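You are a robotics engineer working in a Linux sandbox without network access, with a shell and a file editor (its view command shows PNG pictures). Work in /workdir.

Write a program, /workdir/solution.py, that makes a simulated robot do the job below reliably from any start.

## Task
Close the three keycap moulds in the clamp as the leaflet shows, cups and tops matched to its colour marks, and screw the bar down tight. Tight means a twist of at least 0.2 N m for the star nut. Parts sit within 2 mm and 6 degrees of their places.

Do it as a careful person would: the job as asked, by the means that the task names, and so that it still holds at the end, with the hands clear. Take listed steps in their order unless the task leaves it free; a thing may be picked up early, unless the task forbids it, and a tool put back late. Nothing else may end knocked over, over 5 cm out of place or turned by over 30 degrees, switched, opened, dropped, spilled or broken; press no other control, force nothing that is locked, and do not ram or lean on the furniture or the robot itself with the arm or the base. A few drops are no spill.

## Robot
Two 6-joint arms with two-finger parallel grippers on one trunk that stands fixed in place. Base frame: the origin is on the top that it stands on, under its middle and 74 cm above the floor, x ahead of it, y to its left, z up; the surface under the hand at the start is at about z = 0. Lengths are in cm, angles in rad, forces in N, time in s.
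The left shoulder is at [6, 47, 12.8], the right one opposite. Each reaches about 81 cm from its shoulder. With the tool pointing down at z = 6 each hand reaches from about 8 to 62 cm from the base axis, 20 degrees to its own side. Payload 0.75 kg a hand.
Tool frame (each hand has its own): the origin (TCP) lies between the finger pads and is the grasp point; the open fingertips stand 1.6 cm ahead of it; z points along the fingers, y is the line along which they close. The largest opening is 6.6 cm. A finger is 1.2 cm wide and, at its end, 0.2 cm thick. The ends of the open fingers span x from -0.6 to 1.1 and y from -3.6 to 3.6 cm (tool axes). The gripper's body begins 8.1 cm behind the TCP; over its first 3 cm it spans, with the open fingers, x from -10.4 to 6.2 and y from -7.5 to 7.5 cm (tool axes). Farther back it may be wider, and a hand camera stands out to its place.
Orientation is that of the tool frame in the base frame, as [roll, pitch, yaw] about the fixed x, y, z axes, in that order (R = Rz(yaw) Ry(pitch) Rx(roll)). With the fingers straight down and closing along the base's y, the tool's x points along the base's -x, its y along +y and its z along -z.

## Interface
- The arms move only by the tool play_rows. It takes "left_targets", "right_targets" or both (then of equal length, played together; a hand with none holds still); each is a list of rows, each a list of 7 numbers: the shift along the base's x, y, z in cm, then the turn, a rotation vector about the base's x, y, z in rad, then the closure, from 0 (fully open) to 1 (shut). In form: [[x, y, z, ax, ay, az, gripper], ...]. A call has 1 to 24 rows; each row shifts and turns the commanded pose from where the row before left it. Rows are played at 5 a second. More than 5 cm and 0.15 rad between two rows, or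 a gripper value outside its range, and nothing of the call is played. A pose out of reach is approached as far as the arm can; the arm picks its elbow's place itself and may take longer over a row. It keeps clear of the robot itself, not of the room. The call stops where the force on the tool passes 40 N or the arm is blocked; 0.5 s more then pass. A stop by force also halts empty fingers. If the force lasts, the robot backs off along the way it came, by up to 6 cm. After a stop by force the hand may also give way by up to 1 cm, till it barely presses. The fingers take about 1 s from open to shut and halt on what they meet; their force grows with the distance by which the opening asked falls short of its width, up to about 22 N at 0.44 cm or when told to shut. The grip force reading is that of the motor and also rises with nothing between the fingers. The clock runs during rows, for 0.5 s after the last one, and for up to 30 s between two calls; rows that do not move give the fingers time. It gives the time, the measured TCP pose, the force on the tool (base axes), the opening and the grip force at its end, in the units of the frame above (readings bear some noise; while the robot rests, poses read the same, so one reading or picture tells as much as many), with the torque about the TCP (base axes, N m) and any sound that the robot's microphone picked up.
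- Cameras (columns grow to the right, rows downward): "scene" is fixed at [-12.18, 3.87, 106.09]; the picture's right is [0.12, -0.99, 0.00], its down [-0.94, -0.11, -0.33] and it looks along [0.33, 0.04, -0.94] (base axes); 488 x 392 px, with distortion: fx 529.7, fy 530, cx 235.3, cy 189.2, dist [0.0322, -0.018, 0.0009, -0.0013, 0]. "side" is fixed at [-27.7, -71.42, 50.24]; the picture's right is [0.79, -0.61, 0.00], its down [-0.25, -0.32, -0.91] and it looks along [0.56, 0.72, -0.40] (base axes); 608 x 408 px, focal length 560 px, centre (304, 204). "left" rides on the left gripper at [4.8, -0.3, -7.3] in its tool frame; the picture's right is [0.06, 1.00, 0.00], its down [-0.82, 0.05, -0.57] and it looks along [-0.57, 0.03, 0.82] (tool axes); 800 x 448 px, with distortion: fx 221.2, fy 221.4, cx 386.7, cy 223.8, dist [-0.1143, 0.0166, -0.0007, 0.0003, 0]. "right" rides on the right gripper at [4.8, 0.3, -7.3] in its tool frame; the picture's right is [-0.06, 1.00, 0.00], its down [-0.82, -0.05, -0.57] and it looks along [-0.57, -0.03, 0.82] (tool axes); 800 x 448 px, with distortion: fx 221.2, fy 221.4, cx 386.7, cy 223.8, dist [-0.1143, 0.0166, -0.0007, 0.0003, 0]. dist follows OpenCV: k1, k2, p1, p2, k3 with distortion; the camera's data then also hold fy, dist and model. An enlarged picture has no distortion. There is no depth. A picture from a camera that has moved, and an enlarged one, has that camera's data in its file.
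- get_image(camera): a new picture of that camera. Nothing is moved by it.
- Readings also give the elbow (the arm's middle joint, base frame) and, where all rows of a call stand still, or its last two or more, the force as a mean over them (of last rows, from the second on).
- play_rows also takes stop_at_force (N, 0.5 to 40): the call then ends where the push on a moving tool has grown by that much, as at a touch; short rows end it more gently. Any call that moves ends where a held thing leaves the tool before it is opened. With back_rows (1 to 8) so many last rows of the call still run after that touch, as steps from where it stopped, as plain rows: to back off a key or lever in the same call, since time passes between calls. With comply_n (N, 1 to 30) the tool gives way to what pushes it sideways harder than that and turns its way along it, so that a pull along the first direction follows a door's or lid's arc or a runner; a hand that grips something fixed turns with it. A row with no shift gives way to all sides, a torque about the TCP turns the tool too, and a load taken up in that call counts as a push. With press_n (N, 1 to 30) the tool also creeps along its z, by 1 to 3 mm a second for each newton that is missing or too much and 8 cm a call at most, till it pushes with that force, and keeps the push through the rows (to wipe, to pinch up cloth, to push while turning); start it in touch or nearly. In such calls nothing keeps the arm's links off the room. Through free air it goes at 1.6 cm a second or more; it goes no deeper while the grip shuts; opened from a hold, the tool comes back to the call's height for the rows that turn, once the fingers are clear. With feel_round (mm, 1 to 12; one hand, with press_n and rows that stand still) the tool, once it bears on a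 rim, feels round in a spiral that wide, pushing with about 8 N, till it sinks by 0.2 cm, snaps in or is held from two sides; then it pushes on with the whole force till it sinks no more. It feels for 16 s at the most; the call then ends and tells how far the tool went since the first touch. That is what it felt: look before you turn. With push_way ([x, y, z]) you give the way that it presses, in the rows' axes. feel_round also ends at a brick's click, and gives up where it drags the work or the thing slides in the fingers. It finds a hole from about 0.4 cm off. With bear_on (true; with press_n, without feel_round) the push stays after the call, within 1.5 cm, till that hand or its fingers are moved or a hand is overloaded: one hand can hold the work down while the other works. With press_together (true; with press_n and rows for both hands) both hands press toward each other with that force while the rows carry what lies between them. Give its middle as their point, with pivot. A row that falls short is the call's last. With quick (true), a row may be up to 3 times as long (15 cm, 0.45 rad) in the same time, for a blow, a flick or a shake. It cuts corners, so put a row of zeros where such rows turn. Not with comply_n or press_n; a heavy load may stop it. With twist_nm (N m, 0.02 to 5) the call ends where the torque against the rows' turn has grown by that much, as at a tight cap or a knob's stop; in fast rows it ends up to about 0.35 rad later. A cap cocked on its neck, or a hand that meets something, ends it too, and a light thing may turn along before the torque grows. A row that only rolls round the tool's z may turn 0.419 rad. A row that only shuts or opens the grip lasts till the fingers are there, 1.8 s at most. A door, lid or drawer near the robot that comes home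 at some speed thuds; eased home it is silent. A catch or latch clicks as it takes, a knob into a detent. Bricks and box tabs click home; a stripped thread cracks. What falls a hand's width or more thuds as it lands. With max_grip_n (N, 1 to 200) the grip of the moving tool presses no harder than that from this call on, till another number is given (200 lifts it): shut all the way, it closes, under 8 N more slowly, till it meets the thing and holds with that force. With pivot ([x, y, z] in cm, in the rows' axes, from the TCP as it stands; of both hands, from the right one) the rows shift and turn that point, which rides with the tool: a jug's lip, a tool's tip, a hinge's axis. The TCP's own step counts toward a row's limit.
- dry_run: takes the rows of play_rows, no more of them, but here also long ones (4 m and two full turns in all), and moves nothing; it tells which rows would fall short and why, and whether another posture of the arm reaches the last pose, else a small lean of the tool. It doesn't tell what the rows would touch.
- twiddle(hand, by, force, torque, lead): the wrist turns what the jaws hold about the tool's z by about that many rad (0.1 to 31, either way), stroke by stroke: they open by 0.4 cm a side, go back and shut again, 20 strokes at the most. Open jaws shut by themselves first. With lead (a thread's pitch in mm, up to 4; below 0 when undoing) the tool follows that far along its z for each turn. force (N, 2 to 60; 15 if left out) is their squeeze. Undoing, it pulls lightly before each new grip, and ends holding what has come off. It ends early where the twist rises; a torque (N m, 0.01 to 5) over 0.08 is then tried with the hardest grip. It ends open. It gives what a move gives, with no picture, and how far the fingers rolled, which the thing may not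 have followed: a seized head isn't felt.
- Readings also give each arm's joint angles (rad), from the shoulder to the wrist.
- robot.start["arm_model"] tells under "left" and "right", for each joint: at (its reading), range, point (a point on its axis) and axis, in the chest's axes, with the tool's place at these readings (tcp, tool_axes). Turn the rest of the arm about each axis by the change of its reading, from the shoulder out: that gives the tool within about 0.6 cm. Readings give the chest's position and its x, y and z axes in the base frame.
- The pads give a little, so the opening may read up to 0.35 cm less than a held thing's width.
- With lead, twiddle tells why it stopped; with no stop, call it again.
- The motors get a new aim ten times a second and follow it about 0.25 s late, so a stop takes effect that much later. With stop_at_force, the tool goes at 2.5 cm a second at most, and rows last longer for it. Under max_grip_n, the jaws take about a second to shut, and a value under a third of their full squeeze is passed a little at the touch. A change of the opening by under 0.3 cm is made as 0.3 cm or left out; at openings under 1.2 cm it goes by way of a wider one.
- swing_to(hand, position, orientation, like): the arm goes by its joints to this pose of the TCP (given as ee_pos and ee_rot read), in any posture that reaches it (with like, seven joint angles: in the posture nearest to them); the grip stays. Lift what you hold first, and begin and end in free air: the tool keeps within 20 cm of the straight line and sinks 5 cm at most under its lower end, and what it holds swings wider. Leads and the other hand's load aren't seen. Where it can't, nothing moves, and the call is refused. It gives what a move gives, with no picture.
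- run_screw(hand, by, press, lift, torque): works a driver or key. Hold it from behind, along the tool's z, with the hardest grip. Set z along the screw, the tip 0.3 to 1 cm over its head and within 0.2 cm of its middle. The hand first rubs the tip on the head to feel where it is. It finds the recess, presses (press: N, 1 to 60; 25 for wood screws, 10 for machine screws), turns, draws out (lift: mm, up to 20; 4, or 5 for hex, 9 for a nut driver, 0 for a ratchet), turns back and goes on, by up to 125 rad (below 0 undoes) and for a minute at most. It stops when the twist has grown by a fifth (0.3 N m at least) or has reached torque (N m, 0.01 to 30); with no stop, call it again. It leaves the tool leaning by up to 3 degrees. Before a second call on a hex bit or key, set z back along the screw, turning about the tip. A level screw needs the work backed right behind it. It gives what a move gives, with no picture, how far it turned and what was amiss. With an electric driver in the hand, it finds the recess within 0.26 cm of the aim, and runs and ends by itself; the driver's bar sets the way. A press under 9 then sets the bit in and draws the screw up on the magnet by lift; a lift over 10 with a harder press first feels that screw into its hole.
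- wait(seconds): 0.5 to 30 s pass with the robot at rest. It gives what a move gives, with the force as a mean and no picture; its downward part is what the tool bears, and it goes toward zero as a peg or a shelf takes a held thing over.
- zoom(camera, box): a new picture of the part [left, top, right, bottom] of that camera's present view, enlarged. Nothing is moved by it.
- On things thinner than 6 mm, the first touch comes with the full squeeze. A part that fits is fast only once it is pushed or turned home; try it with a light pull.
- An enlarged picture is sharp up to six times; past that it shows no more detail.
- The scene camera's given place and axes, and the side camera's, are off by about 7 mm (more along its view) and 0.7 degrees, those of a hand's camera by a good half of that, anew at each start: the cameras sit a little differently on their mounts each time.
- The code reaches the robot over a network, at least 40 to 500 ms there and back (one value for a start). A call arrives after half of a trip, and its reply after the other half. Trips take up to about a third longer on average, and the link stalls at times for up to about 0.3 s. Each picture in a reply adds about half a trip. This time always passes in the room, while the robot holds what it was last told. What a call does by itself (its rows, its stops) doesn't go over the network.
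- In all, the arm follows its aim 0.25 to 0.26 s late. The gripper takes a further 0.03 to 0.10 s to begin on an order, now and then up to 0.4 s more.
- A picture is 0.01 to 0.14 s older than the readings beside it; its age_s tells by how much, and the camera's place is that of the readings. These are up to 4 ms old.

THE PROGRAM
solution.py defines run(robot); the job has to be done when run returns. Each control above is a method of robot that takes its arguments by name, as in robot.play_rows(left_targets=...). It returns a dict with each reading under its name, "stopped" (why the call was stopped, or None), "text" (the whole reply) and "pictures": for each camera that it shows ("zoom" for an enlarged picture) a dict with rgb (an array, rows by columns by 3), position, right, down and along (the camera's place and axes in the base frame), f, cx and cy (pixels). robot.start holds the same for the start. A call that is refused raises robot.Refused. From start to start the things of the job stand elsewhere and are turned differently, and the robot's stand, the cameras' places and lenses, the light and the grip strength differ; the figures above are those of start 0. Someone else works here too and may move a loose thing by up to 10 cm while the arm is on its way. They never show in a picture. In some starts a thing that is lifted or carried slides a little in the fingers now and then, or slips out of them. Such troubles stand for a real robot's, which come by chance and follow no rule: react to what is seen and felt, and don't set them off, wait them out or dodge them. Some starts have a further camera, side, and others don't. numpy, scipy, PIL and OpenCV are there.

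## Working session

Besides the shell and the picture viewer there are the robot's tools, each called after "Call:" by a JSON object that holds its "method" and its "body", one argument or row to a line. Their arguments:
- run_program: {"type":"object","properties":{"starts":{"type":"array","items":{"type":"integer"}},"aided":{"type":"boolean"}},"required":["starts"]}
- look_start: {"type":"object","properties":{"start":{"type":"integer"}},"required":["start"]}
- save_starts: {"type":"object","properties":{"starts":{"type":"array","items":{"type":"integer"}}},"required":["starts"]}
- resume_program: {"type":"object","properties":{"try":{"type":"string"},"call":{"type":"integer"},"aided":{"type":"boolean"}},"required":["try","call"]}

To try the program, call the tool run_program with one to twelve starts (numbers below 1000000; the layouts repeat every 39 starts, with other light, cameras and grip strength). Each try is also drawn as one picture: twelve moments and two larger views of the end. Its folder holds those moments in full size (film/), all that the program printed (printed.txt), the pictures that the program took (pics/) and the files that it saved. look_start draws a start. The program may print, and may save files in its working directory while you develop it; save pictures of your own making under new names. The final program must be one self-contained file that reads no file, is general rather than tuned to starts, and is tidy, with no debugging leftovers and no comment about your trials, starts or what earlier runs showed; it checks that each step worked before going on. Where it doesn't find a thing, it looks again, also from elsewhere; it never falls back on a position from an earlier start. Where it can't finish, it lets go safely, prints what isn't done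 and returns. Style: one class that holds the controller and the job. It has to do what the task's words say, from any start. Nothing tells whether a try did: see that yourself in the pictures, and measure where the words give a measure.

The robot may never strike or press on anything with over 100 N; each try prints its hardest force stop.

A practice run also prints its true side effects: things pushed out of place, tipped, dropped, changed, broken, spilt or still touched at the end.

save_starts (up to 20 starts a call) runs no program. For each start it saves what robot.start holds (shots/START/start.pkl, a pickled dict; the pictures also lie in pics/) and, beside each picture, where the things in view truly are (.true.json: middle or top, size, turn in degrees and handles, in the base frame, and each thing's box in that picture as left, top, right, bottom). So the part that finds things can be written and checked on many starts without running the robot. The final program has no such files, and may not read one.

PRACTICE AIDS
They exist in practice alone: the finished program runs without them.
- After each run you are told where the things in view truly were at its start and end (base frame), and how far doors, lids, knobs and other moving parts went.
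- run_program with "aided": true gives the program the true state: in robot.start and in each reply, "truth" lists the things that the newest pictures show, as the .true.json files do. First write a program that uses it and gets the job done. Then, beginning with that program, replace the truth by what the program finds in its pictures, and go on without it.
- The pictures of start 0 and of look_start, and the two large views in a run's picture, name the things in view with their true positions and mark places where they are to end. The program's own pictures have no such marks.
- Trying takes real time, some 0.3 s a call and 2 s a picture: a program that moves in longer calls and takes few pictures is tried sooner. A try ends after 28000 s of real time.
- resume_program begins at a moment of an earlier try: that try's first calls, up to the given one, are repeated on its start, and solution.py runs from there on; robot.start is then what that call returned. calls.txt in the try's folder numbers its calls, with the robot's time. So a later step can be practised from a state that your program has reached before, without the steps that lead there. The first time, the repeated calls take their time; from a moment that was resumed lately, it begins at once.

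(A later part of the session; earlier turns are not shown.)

```bash
cd /workdir; cat src/h_parts.py
```

```text
    # ------------------------------------------------------------ taking a part

    def holds(self, arm):
        return 0.6 * arm.plan.grip.width < self.gap(arm) < 1.45 * arm.plan.grip.width

    def held_form(self, arm):
        """The shape of what the hand holds; cups and tops give in the grip."""
        sort, grip = arm.load.sort, arm.plan.grip
        share = min((self.gap(arm) + 0.08) / grip.width, 1) if sort.name in ('cup', 'top') else 1
        return squeezed(sort.form, (share, 1, 1) if grip.quarter else (1, share, 1))

    def look_at_seat(self, arm, part, *more):
        seat = self.seat_of(part)
        return self.look(arm, np.vstack([carry(seat, list(product((-4, 4), (-4, 4), (-seat[2, 3], 1.5)))), *more]))

    def sight_on_clamp(self, arm, part, reach):
        """Finds a part that stands on the clamp, in its seat or not. Tells whether it is there."""
        view = self.look_at_seat(arm, part, self.surroundings(part, reach))
        self.sight(arm, self.clamp, view, reach, 0.02, LEVEL if reach > 1 else NEAR)
        places = [part.place, self.seat_of(part) @ upright(yaw=self.turns_off_seat(part, part.place))]
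        found = search(self.screen(arm, view, part), part.sort.form, places, reach, LOOSE)
        self.note('on clamp', view, part, found, 'REL', self.rel(part, found.place))
        if found.quality < 0.55:
            return False
        self.put(part, found.place)
        return True

    def locate(self, arm, part, reach, span=0.0):
        """Finds a part near where it was, or notes that it is lost."""
        if part.place[2, 3] > 0.5:
            seen = self.sight_on_clamp(arm, part, reach)
        else:
            seen = self.sight(arm, part, self.look(arm, self.surroundings(part, reach + 0.4)), reach, span)
        if not seen:
            self.lose(part, f'the {part.sort.name} is not where it was')

    def pick(self, part, plan):
        arm, grip = plan.arm, plan.grip
        arm.plan = plan
        self.make_way(arm)
        self.travel(arm, raised(part.place @ grip.tool, 6))
        self.set_gap(arm, WIDEST)
        self.locate(arm, part, 2.5, 0.2)
        self.set_gap(arm, grip.opening)
        self.steer(arm, raised(part.place @ grip.tool, part.sort.height - part.sort.tips + 0.9), 0.2, 0.3, 0.02)
        self.locate(arm, part, 0.7)
        goal = part.place @ grip.tool
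        self.steer(arm, raised(goal, part.sort.height - part.sort.tips + 0.4), 0.15, 0.6, 0.02, tries=3)
        self.steer(arm, raised(goal, 0.4), 0.12, 0.3, 0.02, tries=3)
        self.steer(arm, goal, 0.1, 0.1, 0.02, tries=4)
        self.note('at grip', self.err(arm, goal), self.force(arm))
        if length(difference(goal, self.tool(arm))[:3] * [1, 1, 0.8]) > 0.35:
            arm.missed.append(goal)
            raise RuntimeError(f'the fingers have not got round the {part.sort.name}')
        self.set_gap(arm, 0)
        if not self.holds(arm):
            self.lose(part, f'there is no {part.sort.name} between the fingers')
        self.note('gap', self.gap(arm), self.reading[f'{arm.name}_finger_force'])
        arm.load, arm.hold, part.seated = part, inverse(self.tool(arm)) @ part.place, False
        self.rise(arm, 3)
        self.check_hold(arm)

    def close_ups(self, arm, place=None):
        """Pictures of the two ends of the bar, as held or at a place, the one under the camera first."""
        ends = carry(self.tool(arm) @ arm.hold if place is None else place, [(x, 0, 1) for x in STUDS])
        return [self.look(arm, end + list(product((-1.5, 1.5), repeat=3)))
                for end in sorted(ends, key=lambda end: length(end - self.tool(arm)[:3, 3]))]

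    def see_hold(self, arm, view=None):
        """Measures how the part sits between the fingers, and notes whether it could be made out."""
        part, form = arm.load, self.held_form(arm)
        view = self.screen(arm, view or self.look(arm, self.surroundings(part, 0.8, self.tool(arm) @ arm.hold)), part)
        views, tool = [view, *(self.close_ups(arm) if part is self.bar else [])], self.tool(arm, view.read)
        for each in views:
            each.camera, each.solids = view.camera, view.solids

        def near(places, reach):
            if part is self.bar:
                return best_of(fit(views, form, start, 0.3, BAR_IN_HAND)
                               for place in places for start in (place, slid(views[1], form, place, 2 * reach)))
            if part.sort.name == 'nut':
                places = [each for place in places for each in turned_copies(part.sort, place, 1)]
            return search(view, form, places, reach, LOOSE)

        found = near([tool @ arm.hold], 0.5)
        if found.quality < 0.7:
            depths, step = ((0, 0.5), 0.03) if part is self.bar else ((-0.3, 0.3, 0.9), 0.1)
            swung = [tool @ pose((0, 0, depth), turn((0, k * step, 0))) @ arm.hold
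                     for k in range(-6, 7) for depth in depths]
            found = best_of([found, near(swung, 1.0)])
        self.note('hold', view, part, found, np.round(difference(inverse(tool) @ found.place, arm.hold) * [10, 10, 10, 57, 57, 57], 1))
        arm.sure = found.quality > 0.57
        if arm.sure:
            arm.hold = inverse(tool) @ found.place

    def check_hold(self, arm, view=None):
        self.see_hold(arm, view)
        if not arm.sure:
            raise RuntimeError(f'the {arm.load.sort.name} cannot be made out between the fingers')

    # ------------------------------------------------------------ setting it down

    def sink(self, arm, height):
        """Goes straight down through the air, and notes what the force reads on that way."""
        self.nudge(arm, np.r_[0, 0, -height, 0, 0, 0])
        arm.free = min(self.push_on(arm), 5)

    def lower(self, arm, goal, beyond=0.3):
        """Lowers the tool in short steps, kept over the goal, till it is borne. Gives its height over the goal."""
        error, stalls = difference(goal, self.tool(arm)), 0
        while error[2] < beyond - 0.05 and stalls < 3 and not self.borne(arm):
            before = error[2]
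            drop = min(beyond - error[2], 0.4 if length(error[:2]) < 0.12 else 0.2)
            stopped = self.nudge(arm, np.r_[error[:2] * 0.7, -drop, error[3:] * 0.5])
            error = difference(goal, self.tool(arm))
            stalls = 3 if stopped else stalls + 1 if error[2] - before < 0.06 else 0
            self.note('lower', self.err(arm, goal), self.force(arm))
        return -error[2]

    def let_go(self, arm):
        part = arm.load
        self.relax(arm)
        part.place, arm.load = self.tool(arm) @ arm.hold, None
        self.set_gap(arm, arm.plan.grip.width + 0.8)
        self.rise(arm, 3.5)

    def lay_down(self, arm, spot):
        """Lays the held part on the table; spot is the pose that it is to have there."""
        part = arm.load
        self.travel(arm, raised(spot @ inverse(arm.hold), 2.2))
        self.see_hold(arm)
        goal = spot @ inverse(arm.hold)
        self.steer(arm, raised(goal, 2.0), 0.3, 0.3, 0.02, tries=2)
        self.sink(arm, 0.8)
        self.lower(arm, goal, 1.0)
        self.let_go(arm)
        part.place = upright(*part.place[:2, 3], 0, yaw_of(part.place))

    def turns_off_seat(self, part, place):
        """The turn from the seat to the nearest pose in which the part fits there as well."""
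        yaw = wrap(yaw_of(place) - yaw_of(self.seat_of(part)))
        return yaw if part.sort.name == 'nut' else yaw - wrap(yaw, part.sort.period)

    def seating_pose(self, arm, tool):
        """The pose of the tool, nearest to the given one, that puts the held part into its seat."""
        part = arm.load
        return self.seat_of(part) @ upright(yaw=self.turns_off_seat(part, tool @ arm.hold)) @ inverse(arm.hold)

    def aim(self, arm, *search_options):
        """Looks at the held part and its seat. Tells whether the clamp was seen."""
        part, bearer = arm.load, arm.load.bearer
        view = self.look_at_seat(arm, part, self.surroundings(part, 0.4, self.tool(arm) @ arm.hold))
        self.check_hold(arm, view)
        if not self.sight(arm, self.clamp, view, *search_options):
            return False
        if part is self.bar:
            views = [self.screen(arm, each, bearer) for each in self.close_ups(arm, self.seat_of(part))]
            found = best_of(fit(views, STUD_ENDS, swivelled(bearer.place, x, angle), 0.06, IN_PLACE)
                            for x, angle in product(STUDS, (-0.007, -0.0035, 0, 0.0035, 0.007)))
            for view in views: self.note('studs', view, bearer, found, six(inverse(bearer.place) @ found.place))
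        else:
            found = fit([self.screen(arm, view, bearer)], bearer.sort.form, bearer.place, 0.15, IN_PLACE)
            self.note('bearer', view, bearer, found, six(inverse(bearer.place) @ found.place))
        self.put(bearer, found.place)
        return True

    def hover(self, arm):
        """Brings the part to just above its seat, by way of a place from which the seat is seen; the bar by two."""
        part, above, seen = arm.load, arm.load.sort.entry + 1.7, []
        tool = self.seating(arm, part)[1]
        for aside in PEEKS.get(part.sort.name, ((0, 0, -1), (-1, 0, -5))):
            if len(seen) < (2 if part is self.bar else 1):
                self.travel(arm, raised(self.seating_pose(arm, tool), above) @ pose(aside))
                if self.aim(arm, 2.0, 0.04):
                    seen.append(self.clamp.place)
        if not seen:
            self.clamp.lost = True
            raise RuntimeError('the clamp is not where it was')
        between = difference(seen[0], seen[-1]) / 2
        if length(between) < 0.15:
            self.put(self.clamp, advanced(seen[-1], between))
        self.steer(arm, raised(self.seating_pose(arm, tool), above), 0.25, 0.25, 0.02, tries=2)
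        self.sink(arm, 0.8)

    def ends_of_bar(self, place):
        """How high the bar is above its seat at each stud."""
        ends = carry(inverse(self.seat_of(self.bar)) @ place, [(x, 0, 0) for x in STUDS])
        self.note('ENDS', (ends[np.argsort(ends[:, 0])] - [(x, 0, 0) for x in STUDS]).ravel().round(2) * 10)
        return ends[np.argsort(ends[:, 0]), 2]

    def thread_on(self, arm, goal):
        """Lowers the bar over the studs, and works it past their steps. Tells whether both have gone in."""
        self.lower(arm, goal, -1.45)
        self.check_hold(arm)
        if self.ends_of_bar(self.tool(arm) @ arm.hold).max() > 1.95:
            return False
        for attempt in range(5):
            self.lower(arm, self.seating_pose(arm, goal), 0.5)
            self.check_hold(arm)
            ends = self.ends_of_bar(self.tool(arm) @ arm.hold)
            if ends.max() < 0.17:
                break
            if ends.min() > 0.1 or attempt % 2:
                self.play(arm, [np.zeros(6)] * 2, press_n=6, feel_round=3)
            else:
                x, y = map(float, self.tops[-ends.argmin()].place[:2, 3] - self.tool(arm)[:2, 3])
                for angle in (0.035, -0.07, 0.035):
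                    self.spin(arm, angle, 0.006, pivot=[x, y, 0.0])
        return True

    def set_in(self, arm, goal):
        """Lowers the held part; a cup that lands on its pocket's rim is felt into it. Tells whether it went in."""
        sort, height = arm.load.sort, self.lower(arm, goal)
        if sort.name == 'cup' and 0.4 < height / sort.entry < 1.4:
            self.play(arm, [np.zeros(6)] * 2, press_n=4, feel_round=2)
            height = difference(self.tool(arm), goal)[2]
            self.note('FELT', height)
        return height < 0.4 * sort.entry

    def insert(self, arm):
        """Lowers the held part into its seat, with a few tries. Tells whether it went in."""
        part, entry = arm.load, arm.load.sort.entry
        for _ in range(4):
            self.hover(arm)
            if part is not self.bar:
                self.aim(arm, 0.4, 0.0, KNOWN)
            goal = self.seating_pose(arm, self.tool(arm))
            self.steer(arm, raised(goal, entry + 0.45), 0.07, 0.15, 0.005, tries=10)
            self.note('hovering', _, None, None, self.err(arm, goal), self.force(arm), arm.free)
            if self.thread_on(arm, goal) if part is self.bar else self.set_in(arm, goal):
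                return True
            self.relax(arm)
            self.rise(arm, difference(goal, self.tool(arm))[2] + entry + 2)
            self.check_hold(arm)
        return False

    def sits(self, part):
        """Whether the part, as last seen, is in its seat; the bar may be left for the nuts to press down."""
        error = difference(part.place, self.seat_of(part) @ upright(yaw=self.turns_off_seat(part, part.place)))
        if part is self.bar:
            return length(error[:2]) < 0.5 and self.ends_of_bar(part.place).max() < 0.7
        return length(error[:2]) < 0.25 and error[2] < 0.18 and length(error[3:]) < 0.1

    def attempt(self, part):
        """Takes a part one step on its way: to where it is better taken, or into its seat."""
        self.find(self.clamp)
        self.find(part)
        arm = next((arm for arm in self.arms if arm.load is part), None)
        if arm is None:
            plan = self.plan(part)
            self.note('PLAN', part.sort.name, None, None, plan.cost, plan.cost < np.inf and (plan.arm.name, plan.grip.lean, plan.spot is not None))
            if plan.cost == np.inf:
                self.lose(part, f'neither hand can get at the {part.sort.name}')
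            self.pick(part, plan)
            arm = plan.arm
        if arm.plan.spot is not None:
            return self.lay_down(arm, arm.plan.tool @ inverse(arm.plan.grip.tool))
        if not arm.sure or self.seating(arm, part)[0] == np.inf:
            return self.put_aside(arm)
        self.checkpoint(f'held{part.sort.name}{self.robot.n}'); self.note
        if not self.insert(arm):
            return self.put_aside(arm)
        self.let_go(arm)
        self.set_gap(arm, WIDEST)
        self.locate(arm, part, 0.5)
        part.seated = self.sits(part)

    def put_aside(self, arm):
        """Lays the held part on a free piece of the table."""
        part, points = arm.load, self.obstacles()
        for _, spot in self.free_spots(arm, part, points):
            for angle in np.arange(0, 2 * np.pi - 0.01, part.sort.period):
                turned = spot @ upright(yaw=angle)
                if self.strain(arm, turned @ arm.plan.grip.tool, arm.plan.grip.opening, points, 3) < 3:
                    return self.lay_down(arm, turned)
        raise LookupError(f'there is no room to lay the {part.sort.name} down')

    def recover(self):
        """After a mishap: notes what the hands have lost, and takes them up out of the work."""
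        for arm in self.arms:
            if arm.load and not self.holds(arm):
                arm.load.place, arm.load.lost, arm.load = upright(*self.tool(arm)[:2, 3]), True, None
            if self.tool(arm)[2, 3] < 11:
                if not arm.load and arm.closure == 1:
                    self.set_gap(arm, self.gap(arm) + 1)
                self.rise(arm, 12 - self.tool(arm)[2, 3])

    def persist(self, step, done, what, tries=15):
        """Repeats a step, through mishaps, till it is done."""
        for _ in range(tries):
            try:
                step()
            except (RuntimeError, self.robot.Refused) as mishap:
                print(f'Trying again: {mishap}.')
                self.note('MISHAP', mishap)
                self.recover()
            if done():
                return
        raise LookupError(f'{what} did not succeed in {tries} tries')
```

View /workdir/runs/065_start135/film.png

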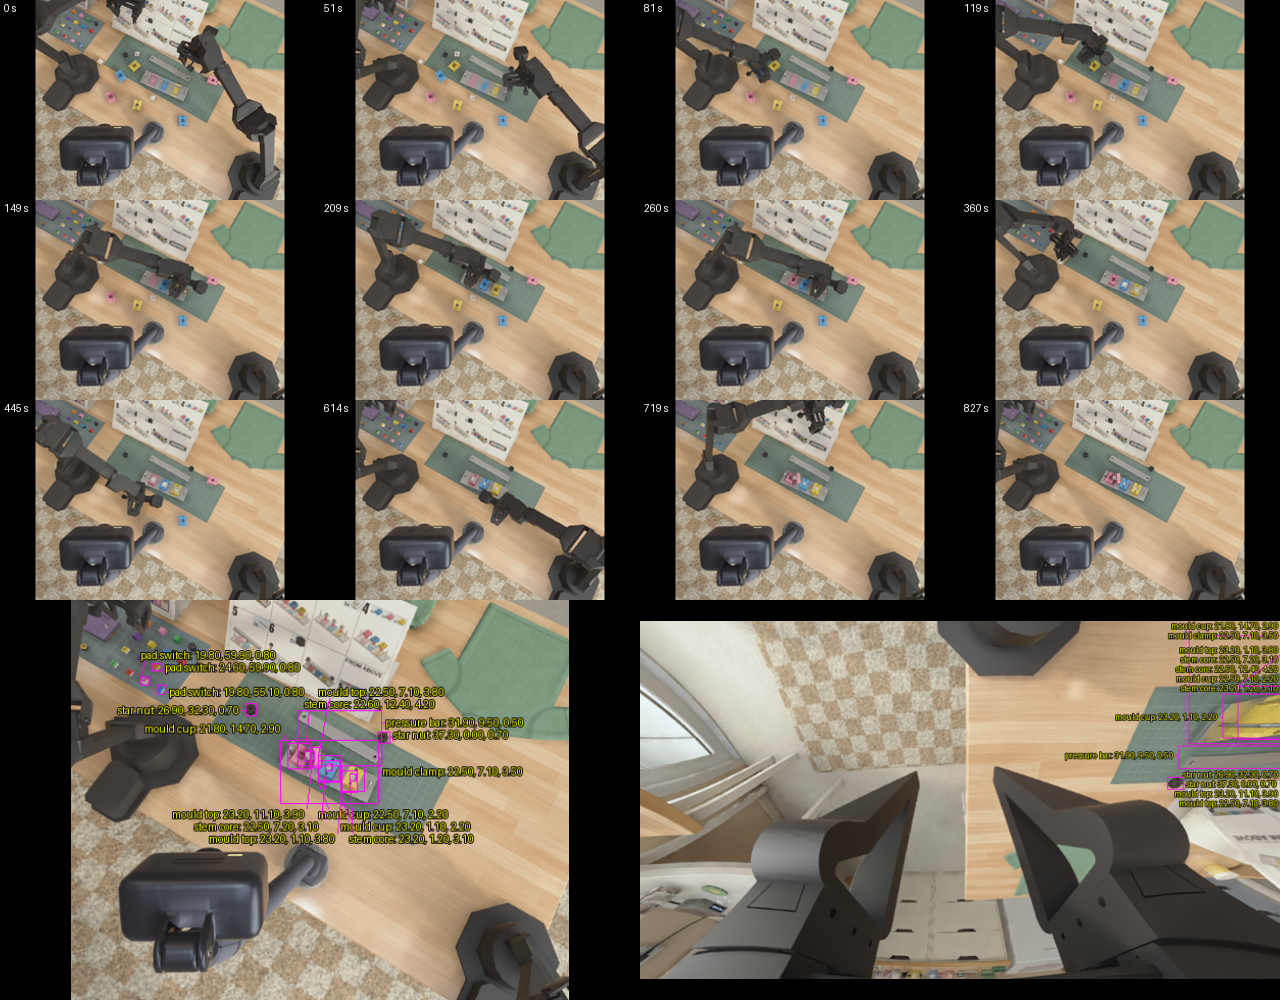

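```bash
cd /workdir; cat runs/065_start135/printed.txt; ls runs/065_start135/pics | grep png | tail -45 | tr '\n' ' '; sed -n 395,500p runs/065_start135/calls.txt | awk '{printf "%s:%s:%s  ", $1,$2,$4}'; echo; cat dev/tile.py; cat dev/build.sh; cat dev/x32.py; cat dev/full.py
```

```text
Trying again: the top is not where it was.
Giving up: a top is nowhere to be seen.
Not done: a top is not in its place; a bar is not in its place; a nut is not in its place; a nut is not in its place; a nut is not known to be tight; a nut is not known to be tight.
452_zoom.png 455_zoom.png 462_zoom.png 465_zoom.png 483_zoom.png 487_zoom.png 496_zoom.png 499_zoom.png 502_zoom.png 519_zoom.png 523_zoom.png 524_zoom.png 525_zoom.png 526_zoom.png 527_zoom.png 528_zoom.png 529_zoom.png 530_zoom.png 531_zoom.png 532_zoom.png 533_zoom.png 537_zoom.png 540_zoom.png 543_zoom.png 547_zoom.png 550_zoom.png 556_zoom.png 563_zoom.png 572_zoom.png 578_zoom.png 584_zoom.png 588_zoom.png 590_zoom.png 593_zoom.png 597_zoom.png 598_zoom.png 599_zoom.png 600_zoom.png 601_zoom.png 602_zoom.png 603_zoom.png 604_zoom.png 605_zoom.png 606_zoom.png 607_zoom.png 395:566.4:play_rows  396:567.6:play_rows  397:568.9:play_rows  398:570.1:play_rows  399:571.5:play_rows  400:573.2:play_rows  401:574.7:play_rows  402:575.0:zoom  403:582.6:play_rows  404:583.8:play_rows  405:585.3:play_rows  406:586.5:play_rows  407:586.9:zoom  408:588.7:play_rows  409:590.3:play_rows  410:590.9:zoom  411:592.4:play_rows  412:593.6:play_rows  413:594.9:play_rows  414:596.1:play_rows  415:597.6:play_rows  416:599.2:play_rows  417:599.5:zoom  418:604.0:play_rows  419:605.5:play_rows  420:605.8:zoom  421:607.3:play_rows  422:608.6:play_rows  423:609.8:play_rows  424:611.0:play_rows  425:612.3:play_rows  426:613.6:play_rows  427:614.8:play_rows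  428:616.7:play_rows  429:618.3:play_rows  430:624.1:play_rows  431:627.0:play_rows  432:628.4:play_rows  433:634.2:play_rows  434:635.2:play_rows  435:636.7:play_rows  436:637.9:play_rows  437:638.3:zoom  438:639.9:play_rows  439:641.6:play_rows  440:642.8:play_rows  441:643.2:zoom  442:644.9:play_rows  443:646.2:play_rows  444:647.4:play_rows  445:648.7:play_rows  446:649.9:play_rows  447:651.9:play_rows  448:653.5:play_rows  449:653.9:zoom  450:658.7:play_rows  451:660.2:play_rows  452:660.5:zoom  453:662.4:play_rows  454:663.6:play_rows  455:664.0:zoom  456:665.7:play_rows  457:667.0:play_rows  458:668.2:play_rows  459:669.4:play_rows  460:670.7:play_rows  461:671.9:play_rows  462:673.2:play_rows  463:674.4:play_rows  464:675.7:play_rows  465:676.9:play_rows  466:678.2:play_rows  467:679.4:play_rows  468:680.9:play_rows  469:682.5:play_rows  470:684.0:play_rows  471:684.3:zoom  472:686.6:play_rows  473:690.7:play_rows  474:691.9:play_rows  475:692.3:zoom  476:692.8:zoom  477:693.3:zoom  478:693.8:zoom  479:694.3:zoom  480:694.9:zoom  481:695.4:zoom  482:695.9:zoom  483:696.4:zoom  484:697.0:zoom  485:697.5:zoom  486:704.9:play_rows  487:705.9:play_rows  488:707.2:play_rows  489:707.5:zoom  490:709.6:play_rows  491:710.9:play_rows  492:711.2:zoom  493:713.7:play_rows  494:715.0:play_rows  495:715.4:zoom  496:719.1:play_rows  497:720.4:play_rows  498:720.7:zoom  499:724.2:play_rows  500:725.5:play_rows  
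import sys, cv2, numpy as np
def tile(files, out, cols=2, w=None, label=True):
    ims=[cv2.imread(f) if isinstance(f,str) else f for f in files]
    if w: ims=[cv2.resize(i,(w,int(i.shape[0]*w/i.shape[1])),interpolation=cv2.INTER_AREA) for i in ims]
    H=max(i.shape[0] for i in ims); W=max(i.shape[1] for i in ims)
    rows=(len(ims)+cols-1)//cols
    o=np.zeros((rows*H,cols*W,3),np.uint8)
    for k,i in enumerate(ims):
        r,c=divmod(k,cols); o[r*H:r*H+i.shape[0],c*W:c*W+i.shape[1]]=i
        if label and isinstance(files[k],str): cv2.putText(o,files[k].split('/')[-1][:-4],(c*W+3,r*H+14),0,0.5,(0,0,255),1)
    cv2.imwrite(out,o)
if __name__=='__main__':
    tile(sys.argv[4:],sys.argv[1],int(sys.argv[2]),int(sys.argv[3]) or None)
#!/bin/bash
# build.sh [experiment file] ; without one: the final program
cd /workdir
if [ -n "$1" ]; then cat src/[a-y]_*.py dev/devtail.py "$1" > solution.py; else cat src/[a-z]_*.py | grep -v 'self.note' > solution.py; fi
python3 -m py_compile solution.py
def run(robot):
    s=Dev.restore(Counter(robot),'/workdir/runs/062_start100/ck_heldnut964.pkl'); s.robot.n=964
    for a in s.arms: a.sure=True
    arm=next(a for a in s.arms if a.load); part=arm.load
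    s.hover(arm); s.log('HOVERED',arm.sure)
    arm.sure=False; s.recover()
    s.persist(lambda: s.attempt(part), lambda: part.seated, 'seating')
    s.log('END',part.seated)
def run(robot):
    s=Dev(Counter(robot)); s.run(); s.log('END')
```

```bash
cd /workdir; cat src/b_parts.py src/j_job.py
```

```text
# ---------------------------------------------------------------- the parts and the hand

POCKETS = (-6.0, 0.0, 6.0)
STUDS = (-10.2, 10.2)


def squares(*levels):
    return [(z, half, half) for z, half in levels]


def cross_mark(reach, half, z):
    corners = [(reach, -half), (reach, half), (half, half), (half, reach)]
    return [along(*carry(upright(z=z, yaw=quarter * np.pi / 2), [(*a, 0), (*b, 0)]), 0.035)
            for quarter in range(4) for a, b in zip(corners, corners[1:])]


def clamp_pieces():
    pieces = [loft([(0.15, 11.5, 3.5), (1.37, 11.5, 3.5)])]
    for x in POCKETS:
        pieces += [loft([(0.79, 1.865, 2.46), (1.37, 1.865, 2.46)], (x, 0), cut=True), loft([(0.79, 1.3, 1.9)], (x, 0)),
                   loft([(1.37, 1.6, 0.3)], (x, 3)), loft([(1.37, 1.6, 0.3)], (x, -3))]
    return pieces + [loft(squares((1.37, 0.3), (6.75, 0.3), (7.0, 0.18)), (x, 0), lobes=0) for x in STUDS]


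SHAPES = {
    'clamp': shape(clamp_pieces(), 0.25),
    'cup': shape([loft([(0.12, 1.8, 2.4), (2.15, 1.8, 2.4), (2.2, 1.75, 2.35)], corner=0.1),
                  loft(squares((1.89, 1.24), (2.2, 1.24)), corner=0.1, cut=True),
                  loft(squares((0.8, 0.747), (1.89, 0.94)), corner=0.1, cut=True)]
                 + [loft(squares((2.2, 0.3), (2.5, 0.3), (2.8, 0.176)), (0, y), lobes=0) for y in (1.84, -1.84)], 0.15),
    'core': shape([loft(squares((0, 0.6), (0.78, 0.74)), corner=0.08),
                   loft(squares((0.78, 1.2), (1.0, 1.2)), corner=0.07),
                   loft(squares((1.0, 0.65), (2.15, 0.65), (2.3, 0.52)), corner=0.07)],
                  0.12, cross_mark(0.19, 0.057, 2.305)),
    'top': shape([loft([(0, 1.8, 2.4), (1.6, 1.8, 2.4)]), loft(squares((0, 0.72), (1.6, 0.71)), cut=True)]
                 + [loft(squares((0, 0.337), (1.6, 0.337)), (0, y), lobes=0, cut=True) for y in (1.84, -1.84)], 0.15),
    'bar': shape([loft([(0, 11.28, 1.47), (0.98, 11.28, 1.47)])]
                 + [loft(squares((0, 0.39), (0.98, 0.39)), (x, 0), lobes=0, cut=True) for x in STUDS], 0.25),
    'nut': shape([loft(squares((0.03, 1.3), (1.22, 1.3), (1.3, 1.25)), lobes=0.111),
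                  loft(squares((0, 0.335), (1.3, 0.335)), lobes=0, cut=True)], 0.15),
}
STUD_ENDS = shape([loft([(4.6, 0.3, 0.3), *stud.levels[1:]], stud.at, lobes=0) for stud in clamp_pieces()[-2:]], 0.25)
STUD_ENDS.edges = STUD_ENDS.edges[STUD_ENDS.edges[:, 2] > 5]


def sort_of(name, **facts):
    edges = SHAPES[name].edges
    return Record(name=name, form=SHAPES[name], radius=np.hypot(edges[:, 0], edges[:, 1]).max(),
                  height=edges[:, 2].max(), **facts)


# period: the turn after which it looks the same; face: the height of its main face; patch: a spot that shows its
# colour; tips: how high the fingertips take it; widths: across its y and its x; seat: its height on what bears it;
# entry: how far above the seat it first meets that.
SORTS = {each.name: each for each in (
    sort_of('clamp', period=np.pi, face=1.37, patch=(3.0, 1.0, 1.37), seat=0.0),
    sort_of('cup', period=np.pi, face=2.2, patch=(1.5, 1.8, 2.2), tips=1.0, widths=(4.8, 3.6), seat=0.8, entry=0.58),
    sort_of('core', period=np.pi / 2, face=1.0, patch=(0.37, 0.37, 2.3), tips=1.25, widths=(1.3,), seat=1.2, entry=1.0),
    sort_of('top', period=np.pi, face=1.6, patch=(1.3, 1.4, 1.6), tips=0.4, widths=(4.8, 3.6), seat=2.2, entry=1.21),
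    sort_of('bar', period=np.pi, face=0.98, patch=(5.0, 0.7, 1.0), tips=0.25, widths=(3.0,), seat=4.6, entry=2.4),
    sort_of('nut', period=np.pi / 3, face=1.3, patch=(0.6, 0.6, 1.3), tips=0.4, widths=(2.8,), seat=6.1, entry=0.9))}


@lru_cache(maxsize=None)
def stack_of(parts):
    """The shape of the clamp together with the parts on it, each given by its sort's name, its x and its height."""
    *pieces, one_stud, other_stud = clamp_pieces()
    for name, x, z in parts:
        for piece in SHAPES[name].pieces[:1 if name == 'cup' else None]:
            levels = piece.levels[[0, -1]] + (z, 0, 0)
            pieces.append(loft(levels, piece.at + (x, 0), piece.corner, piece.lobes, piece.cut))
    return shape(pieces + [one_stud, other_stud], 0.25)


def on_leaflet(across, up):
    """A point on the face of the leaflet, which leans back from the middle of its foot."""
    return across, 0.454 * up, 0.891 * up


LEAFLET = shape([], 0, [along(on_leaflet(-21, up), on_leaflet(21, up), 0.8) for up in (0, 13.8)]
                + [along(on_leaflet(x, 0), on_leaflet(x, 14), 0.5) for x in (-21, -10.1, 0, 10.1, 21)])
LEAFLET_BODY = hull([point for x in (-21, 21) for point in (on_leaflet(x, 1), on_leaflet(x, 30), (x, 15, 1))])

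WIDEST = 6.6
TIP = 1.6
PAD_MIDDLE = 0.34
OFF_AXIS = {'nut': 0.0, 'bar': -4.5}  # a nut turns about the tool's axis; a hole of the bar lies under the camera


def finger_corner(gap, side, height, near, outer):
    """A corner of a finger's cross-section, so high above its tip; near is the camera's side."""
    x = 0.843 + 0.191 * height if near else -0.157 - 0.351 * height
    y = 0.18 + 0.452 * height if outer else 0.098 * height
    return x, side * (gap / 2 + y), TIP - height


def finger_outline(gap):
    edges = []
    for side in (1, -1):
        for a, b in (((0, 0, 0), (0, 1, 0)), ((0, 1, 0), (0, 1, 1)), ((0, 0, 0), (3.5, 0, 0)), ((0, 1, 1), (3.5, 1, 1))):
            edges.append(along(finger_corner(gap, side, *a), finger_corner(gap, side, *b), 0.06 if b[0] == 0 else 0.15))
    return shape([], 0, edges)


@lru_cache(maxsize=64)
def finger_solids(gap):
    solids = []
    for side in (1, -1):
        corners = [finger_corner(gap, side, *key) for key in product((0, 6.5), (0, 1), (0, 1))]
        solids.append(hull(corners + [(x, y, -8.1) for x, y, _ in corners[4:]]))
    return solids


HAND_BOXES = (((-2.5, 2.5), (-7.5, 7.5), (-11.5, -8.1)), ((2, 7), (-2.6, 2.6), (-12, -6.6)),
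              ((-13, -2), (-3, 3), (-17, -9)), ((-4.5, 4.5), (-4.5, 4.5), (-24, -11)))
HAND_BODY = [block(*box) for box in HAND_BOXES]
HAND_CORNERS = np.array([corner for box in HAND_BOXES for corner in product(*box)])


def grip_on(sort, quarter=0, lean=0.0):
    """How the tool stands on a part: turned by quarters and leaning about the line along which it closes."""
    tips = (OFF_AXIS.get(sort.name, PAD_MIDDLE) - PAD_MIDDLE, 0, sort.tips + 0.4 * abs(np.sin(lean)))
    tool = upright(yaw=quarter * np.pi / 2) @ pose(tips, turn((0, np.pi + lean, 0))) @ pose((-PAD_MIDDLE, 0, -TIP))
    width = sort.widths[quarter % len(sort.widths)]
    return Record(tool=tool, width=width, opening=min(width + 1.5, WIDEST), lean=lean, quarter=quarter)


# ---------------------------------------------------------------- the arm

WRIST = 20.0
LINKS = (30.6, 30.0)
ROLL_LIMIT = 2.85


def joint_effects(model, angles):
    """How each joint shifts and turns the tool, per rad, at these readings."""
    frame, pivots, axes = np.eye(4), [], []
    for point, axis, change in zip(np.array(model['point']), np.array(model['axis']), np.subtract(angles, model['at'])):
        if axis.any():
            pivots.append(carry(frame, point))
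            axes.append(frame[:3, :3] @ axis)
            rotation = turn(axis * change)
            frame = frame @ pose(point - rotation @ point, rotation)
    return np.vstack([np.cross(axes, carry(frame, model['tcp']) - pivots).T, np.transpose(axes)])


def heading(shoulder, point):
    return np.arctan2(point[1] - shoulder[1], point[0] - shoulder[0])


def stretch(shoulder, tool):
    return length(carry(tool, (0, 0, -WRIST)) - shoulder)


DOWN = pose(rotation=np.diag([-1.0, 1.0, -1.0]))


def roll(shoulder, tool):
    """How far the hand is rolled out of the plane of its arm."""
    return wrap(yaw_of(tool @ DOWN) - heading(shoulder, carry(tool, (0, 0, -WRIST))))


def forearm(shoulder, tool):
    """The pose whose x leads from the wrist to the elbow."""
    wrist = carry(tool, (0, 0, -WRIST))
    span = min(length(wrist - shoulder), sum(LINKS) - 0.1)
    bend = np.arccos(np.clip((span ** 2 + LINKS[1] ** 2 - LINKS[0] ** 2) / (2 * span * LINKS[1]), -1, 1))
    slope = bend + np.arcsin(np.clip((shoulder[2] - wrist[2]) / span, -1, 1))
    return upright(*wrist, heading(wrist, shoulder)) @ pose(rotation=turn((0, -slope, 0)))


FOREARM = [block((-3, LINKS[1]), (-4, 4), (-4, 4))]


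def sweep_between(shoulder, start, end, step=3.0, swing=0.13):
    """Poses on the straight way between two, rolling the way round that the wrist allows."""
    rolls = roll(shoulder, start), roll(shoulder, end)
    leans = [turn_of(upright(yaw=-yaw_of(each @ DOWN)) @ each @ DOWN) for each in (start, end)]
    headings = [heading(shoulder, carry(each, (0, 0, -WRIST))) for each in (start, end)]
    yaw = rolls[1] - rolls[0] + wrap(headings[1] - headings[0])
    count = int(max(length(end[:3, 3] - start[:3, 3]) / step, (abs(yaw) + length(leans[1] - leans[0])) / swing)) + 1
    poses = []
    for share in np.arange(1, count + 1) / count:
        tilted = pose(rotation=turn(leans[0] + share * (leans[1] - leans[0]))) @ DOWN
        position = start[:3, 3] + share * (end[:3, 3] - start[:3, 3])
        poses.append(upright(*position, yaw_of(start @ DOWN) + share * yaw) @ tilted)
    return poses


def post(centre, radius, heights):
    angles = np.arange(0, 2 * np.pi, 1.5 / radius)
    return [(centre[0] + radius * np.cos(a), centre[1] + radius * np.sin(a), z) for a in angles for z in heights]



    # ------------------------------------------------------------ the job

    def get_ready(self):
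        for arm in self.arms:
            start = self.tool(arm)
            back = upright(min(start[0, 3], 28), start[1, 3], 25) @ DOWN
            self.follow(arm, sweep_between(arm.shoulder, start, back)
                        + sweep_between(arm.shoulder, back, self.parking(arm)))
            self.calibrate(arm)
        for arm in self.arms:
            self.persist(lambda: self.anchor(arm), lambda: not self.clamp.lost, 'finding the clamp')

    def close_moulds(self):
        for group in (self.cups, self.cores, self.tops, [self.bar], self.nuts):
            for part in group:
                self.persist(lambda: self.find(part), lambda: not part.lost, f'finding a {part.sort.name}')
            if group is self.cores or group is self.nuts:
                self.share_out(group)
            for part in sorted(group, key=lambda part: self.direct_plan(part).cost):
                self.persist(lambda: self.attempt(part), lambda: part.seated, f'seating a {part.sort.name}')
                self.note('SEATED', part.sort.name); self.checkpoint(f'{part.sort.name}{self.robot.n}')

    def screw_down(self):
        for nut in self.nuts:
            self.persist(lambda: self.run_down(nut), lambda: nut.place[2, 3] < NUT_DOWN, 'running a nut down', 4)
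        self.persist(self.tighten_one, lambda: all(nut.tight for nut in self.nuts), 'tightening the nuts', 30)

    def withdraw(self):
        """Lays down what a hand still holds, and takes both hands clear."""
        self.recover()
        for arm in self.arms:
            try:
                if arm.load:
                    self.put_aside(arm)
                self.park(arm)
            except TROUBLES + (self.robot.Refused,) as trouble:
                print(f'The {arm.name} hand stays where it is: {trouble}.')
                if arm.load:
                    self.sink(arm, 0.5)
                    self.lower(arm, raised(self.tool(arm), -(self.tool(arm) @ arm.hold)[2, 3]))
                    self.let_go(arm)

    def report(self):
        left = [f'a {part.sort.name} is not in its place' for part in self.parts if not part.seated]
        left += ['a nut is not known to be tight' for nut in self.nuts if not nut.tight]
        print(f'Not done: {"; ".join(left)}.' if left else 'The moulds are closed and both nuts are tight.')

    def run(self):
        for stage in ((self.get_ready, self.close_moulds, self.screw_down), (self.withdraw,)):
            try:
                for step in stage:
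                    step()
            except TROUBLES + (self.robot.Refused,) as trouble:
                print(f'Giving up: {trouble}.')
        self.report()
```

```bash
cd /workdir/runs/065_start135/pics; python3 /workdir/dev/tile.py /tmp/a.png 3 620 483_zoom.png 487_zoom.png 496_zoom.png 499_zoom.png 502_zoom.png 519_zoom.png; cat 502_zoom.json; echo; cat 519_zoom.json; ls ../film
```

```text
{"position": [21.57, 17.48, 13.99], "right": [0.9976, 0.038, 0.0588], "down": [-0.0038, -0.8099, 0.5866], "along": [0.0699, -0.5854, -0.8077], "f": 533.2, "cx": 386.9, "cy": 402.5, "age_s": 0.075}
{"position": [21.57, 17.35, 15.05], "right": [0.9978, 0.0409, 0.053], "down": [0.002, -0.8096, 0.587], "along": [0.0669, -0.5856, -0.8078], "f": 568.3, "cx": 381.7, "cy": 433.5, "age_s": 0.085}00_0s.png
01_51s.png
02_81s.png
03_119s.png
04_149s.png
05_209s.png
06_260s.png
07_360s.png
08_445s.png
09_614s.png
10_719s.png
11_827s.png
```

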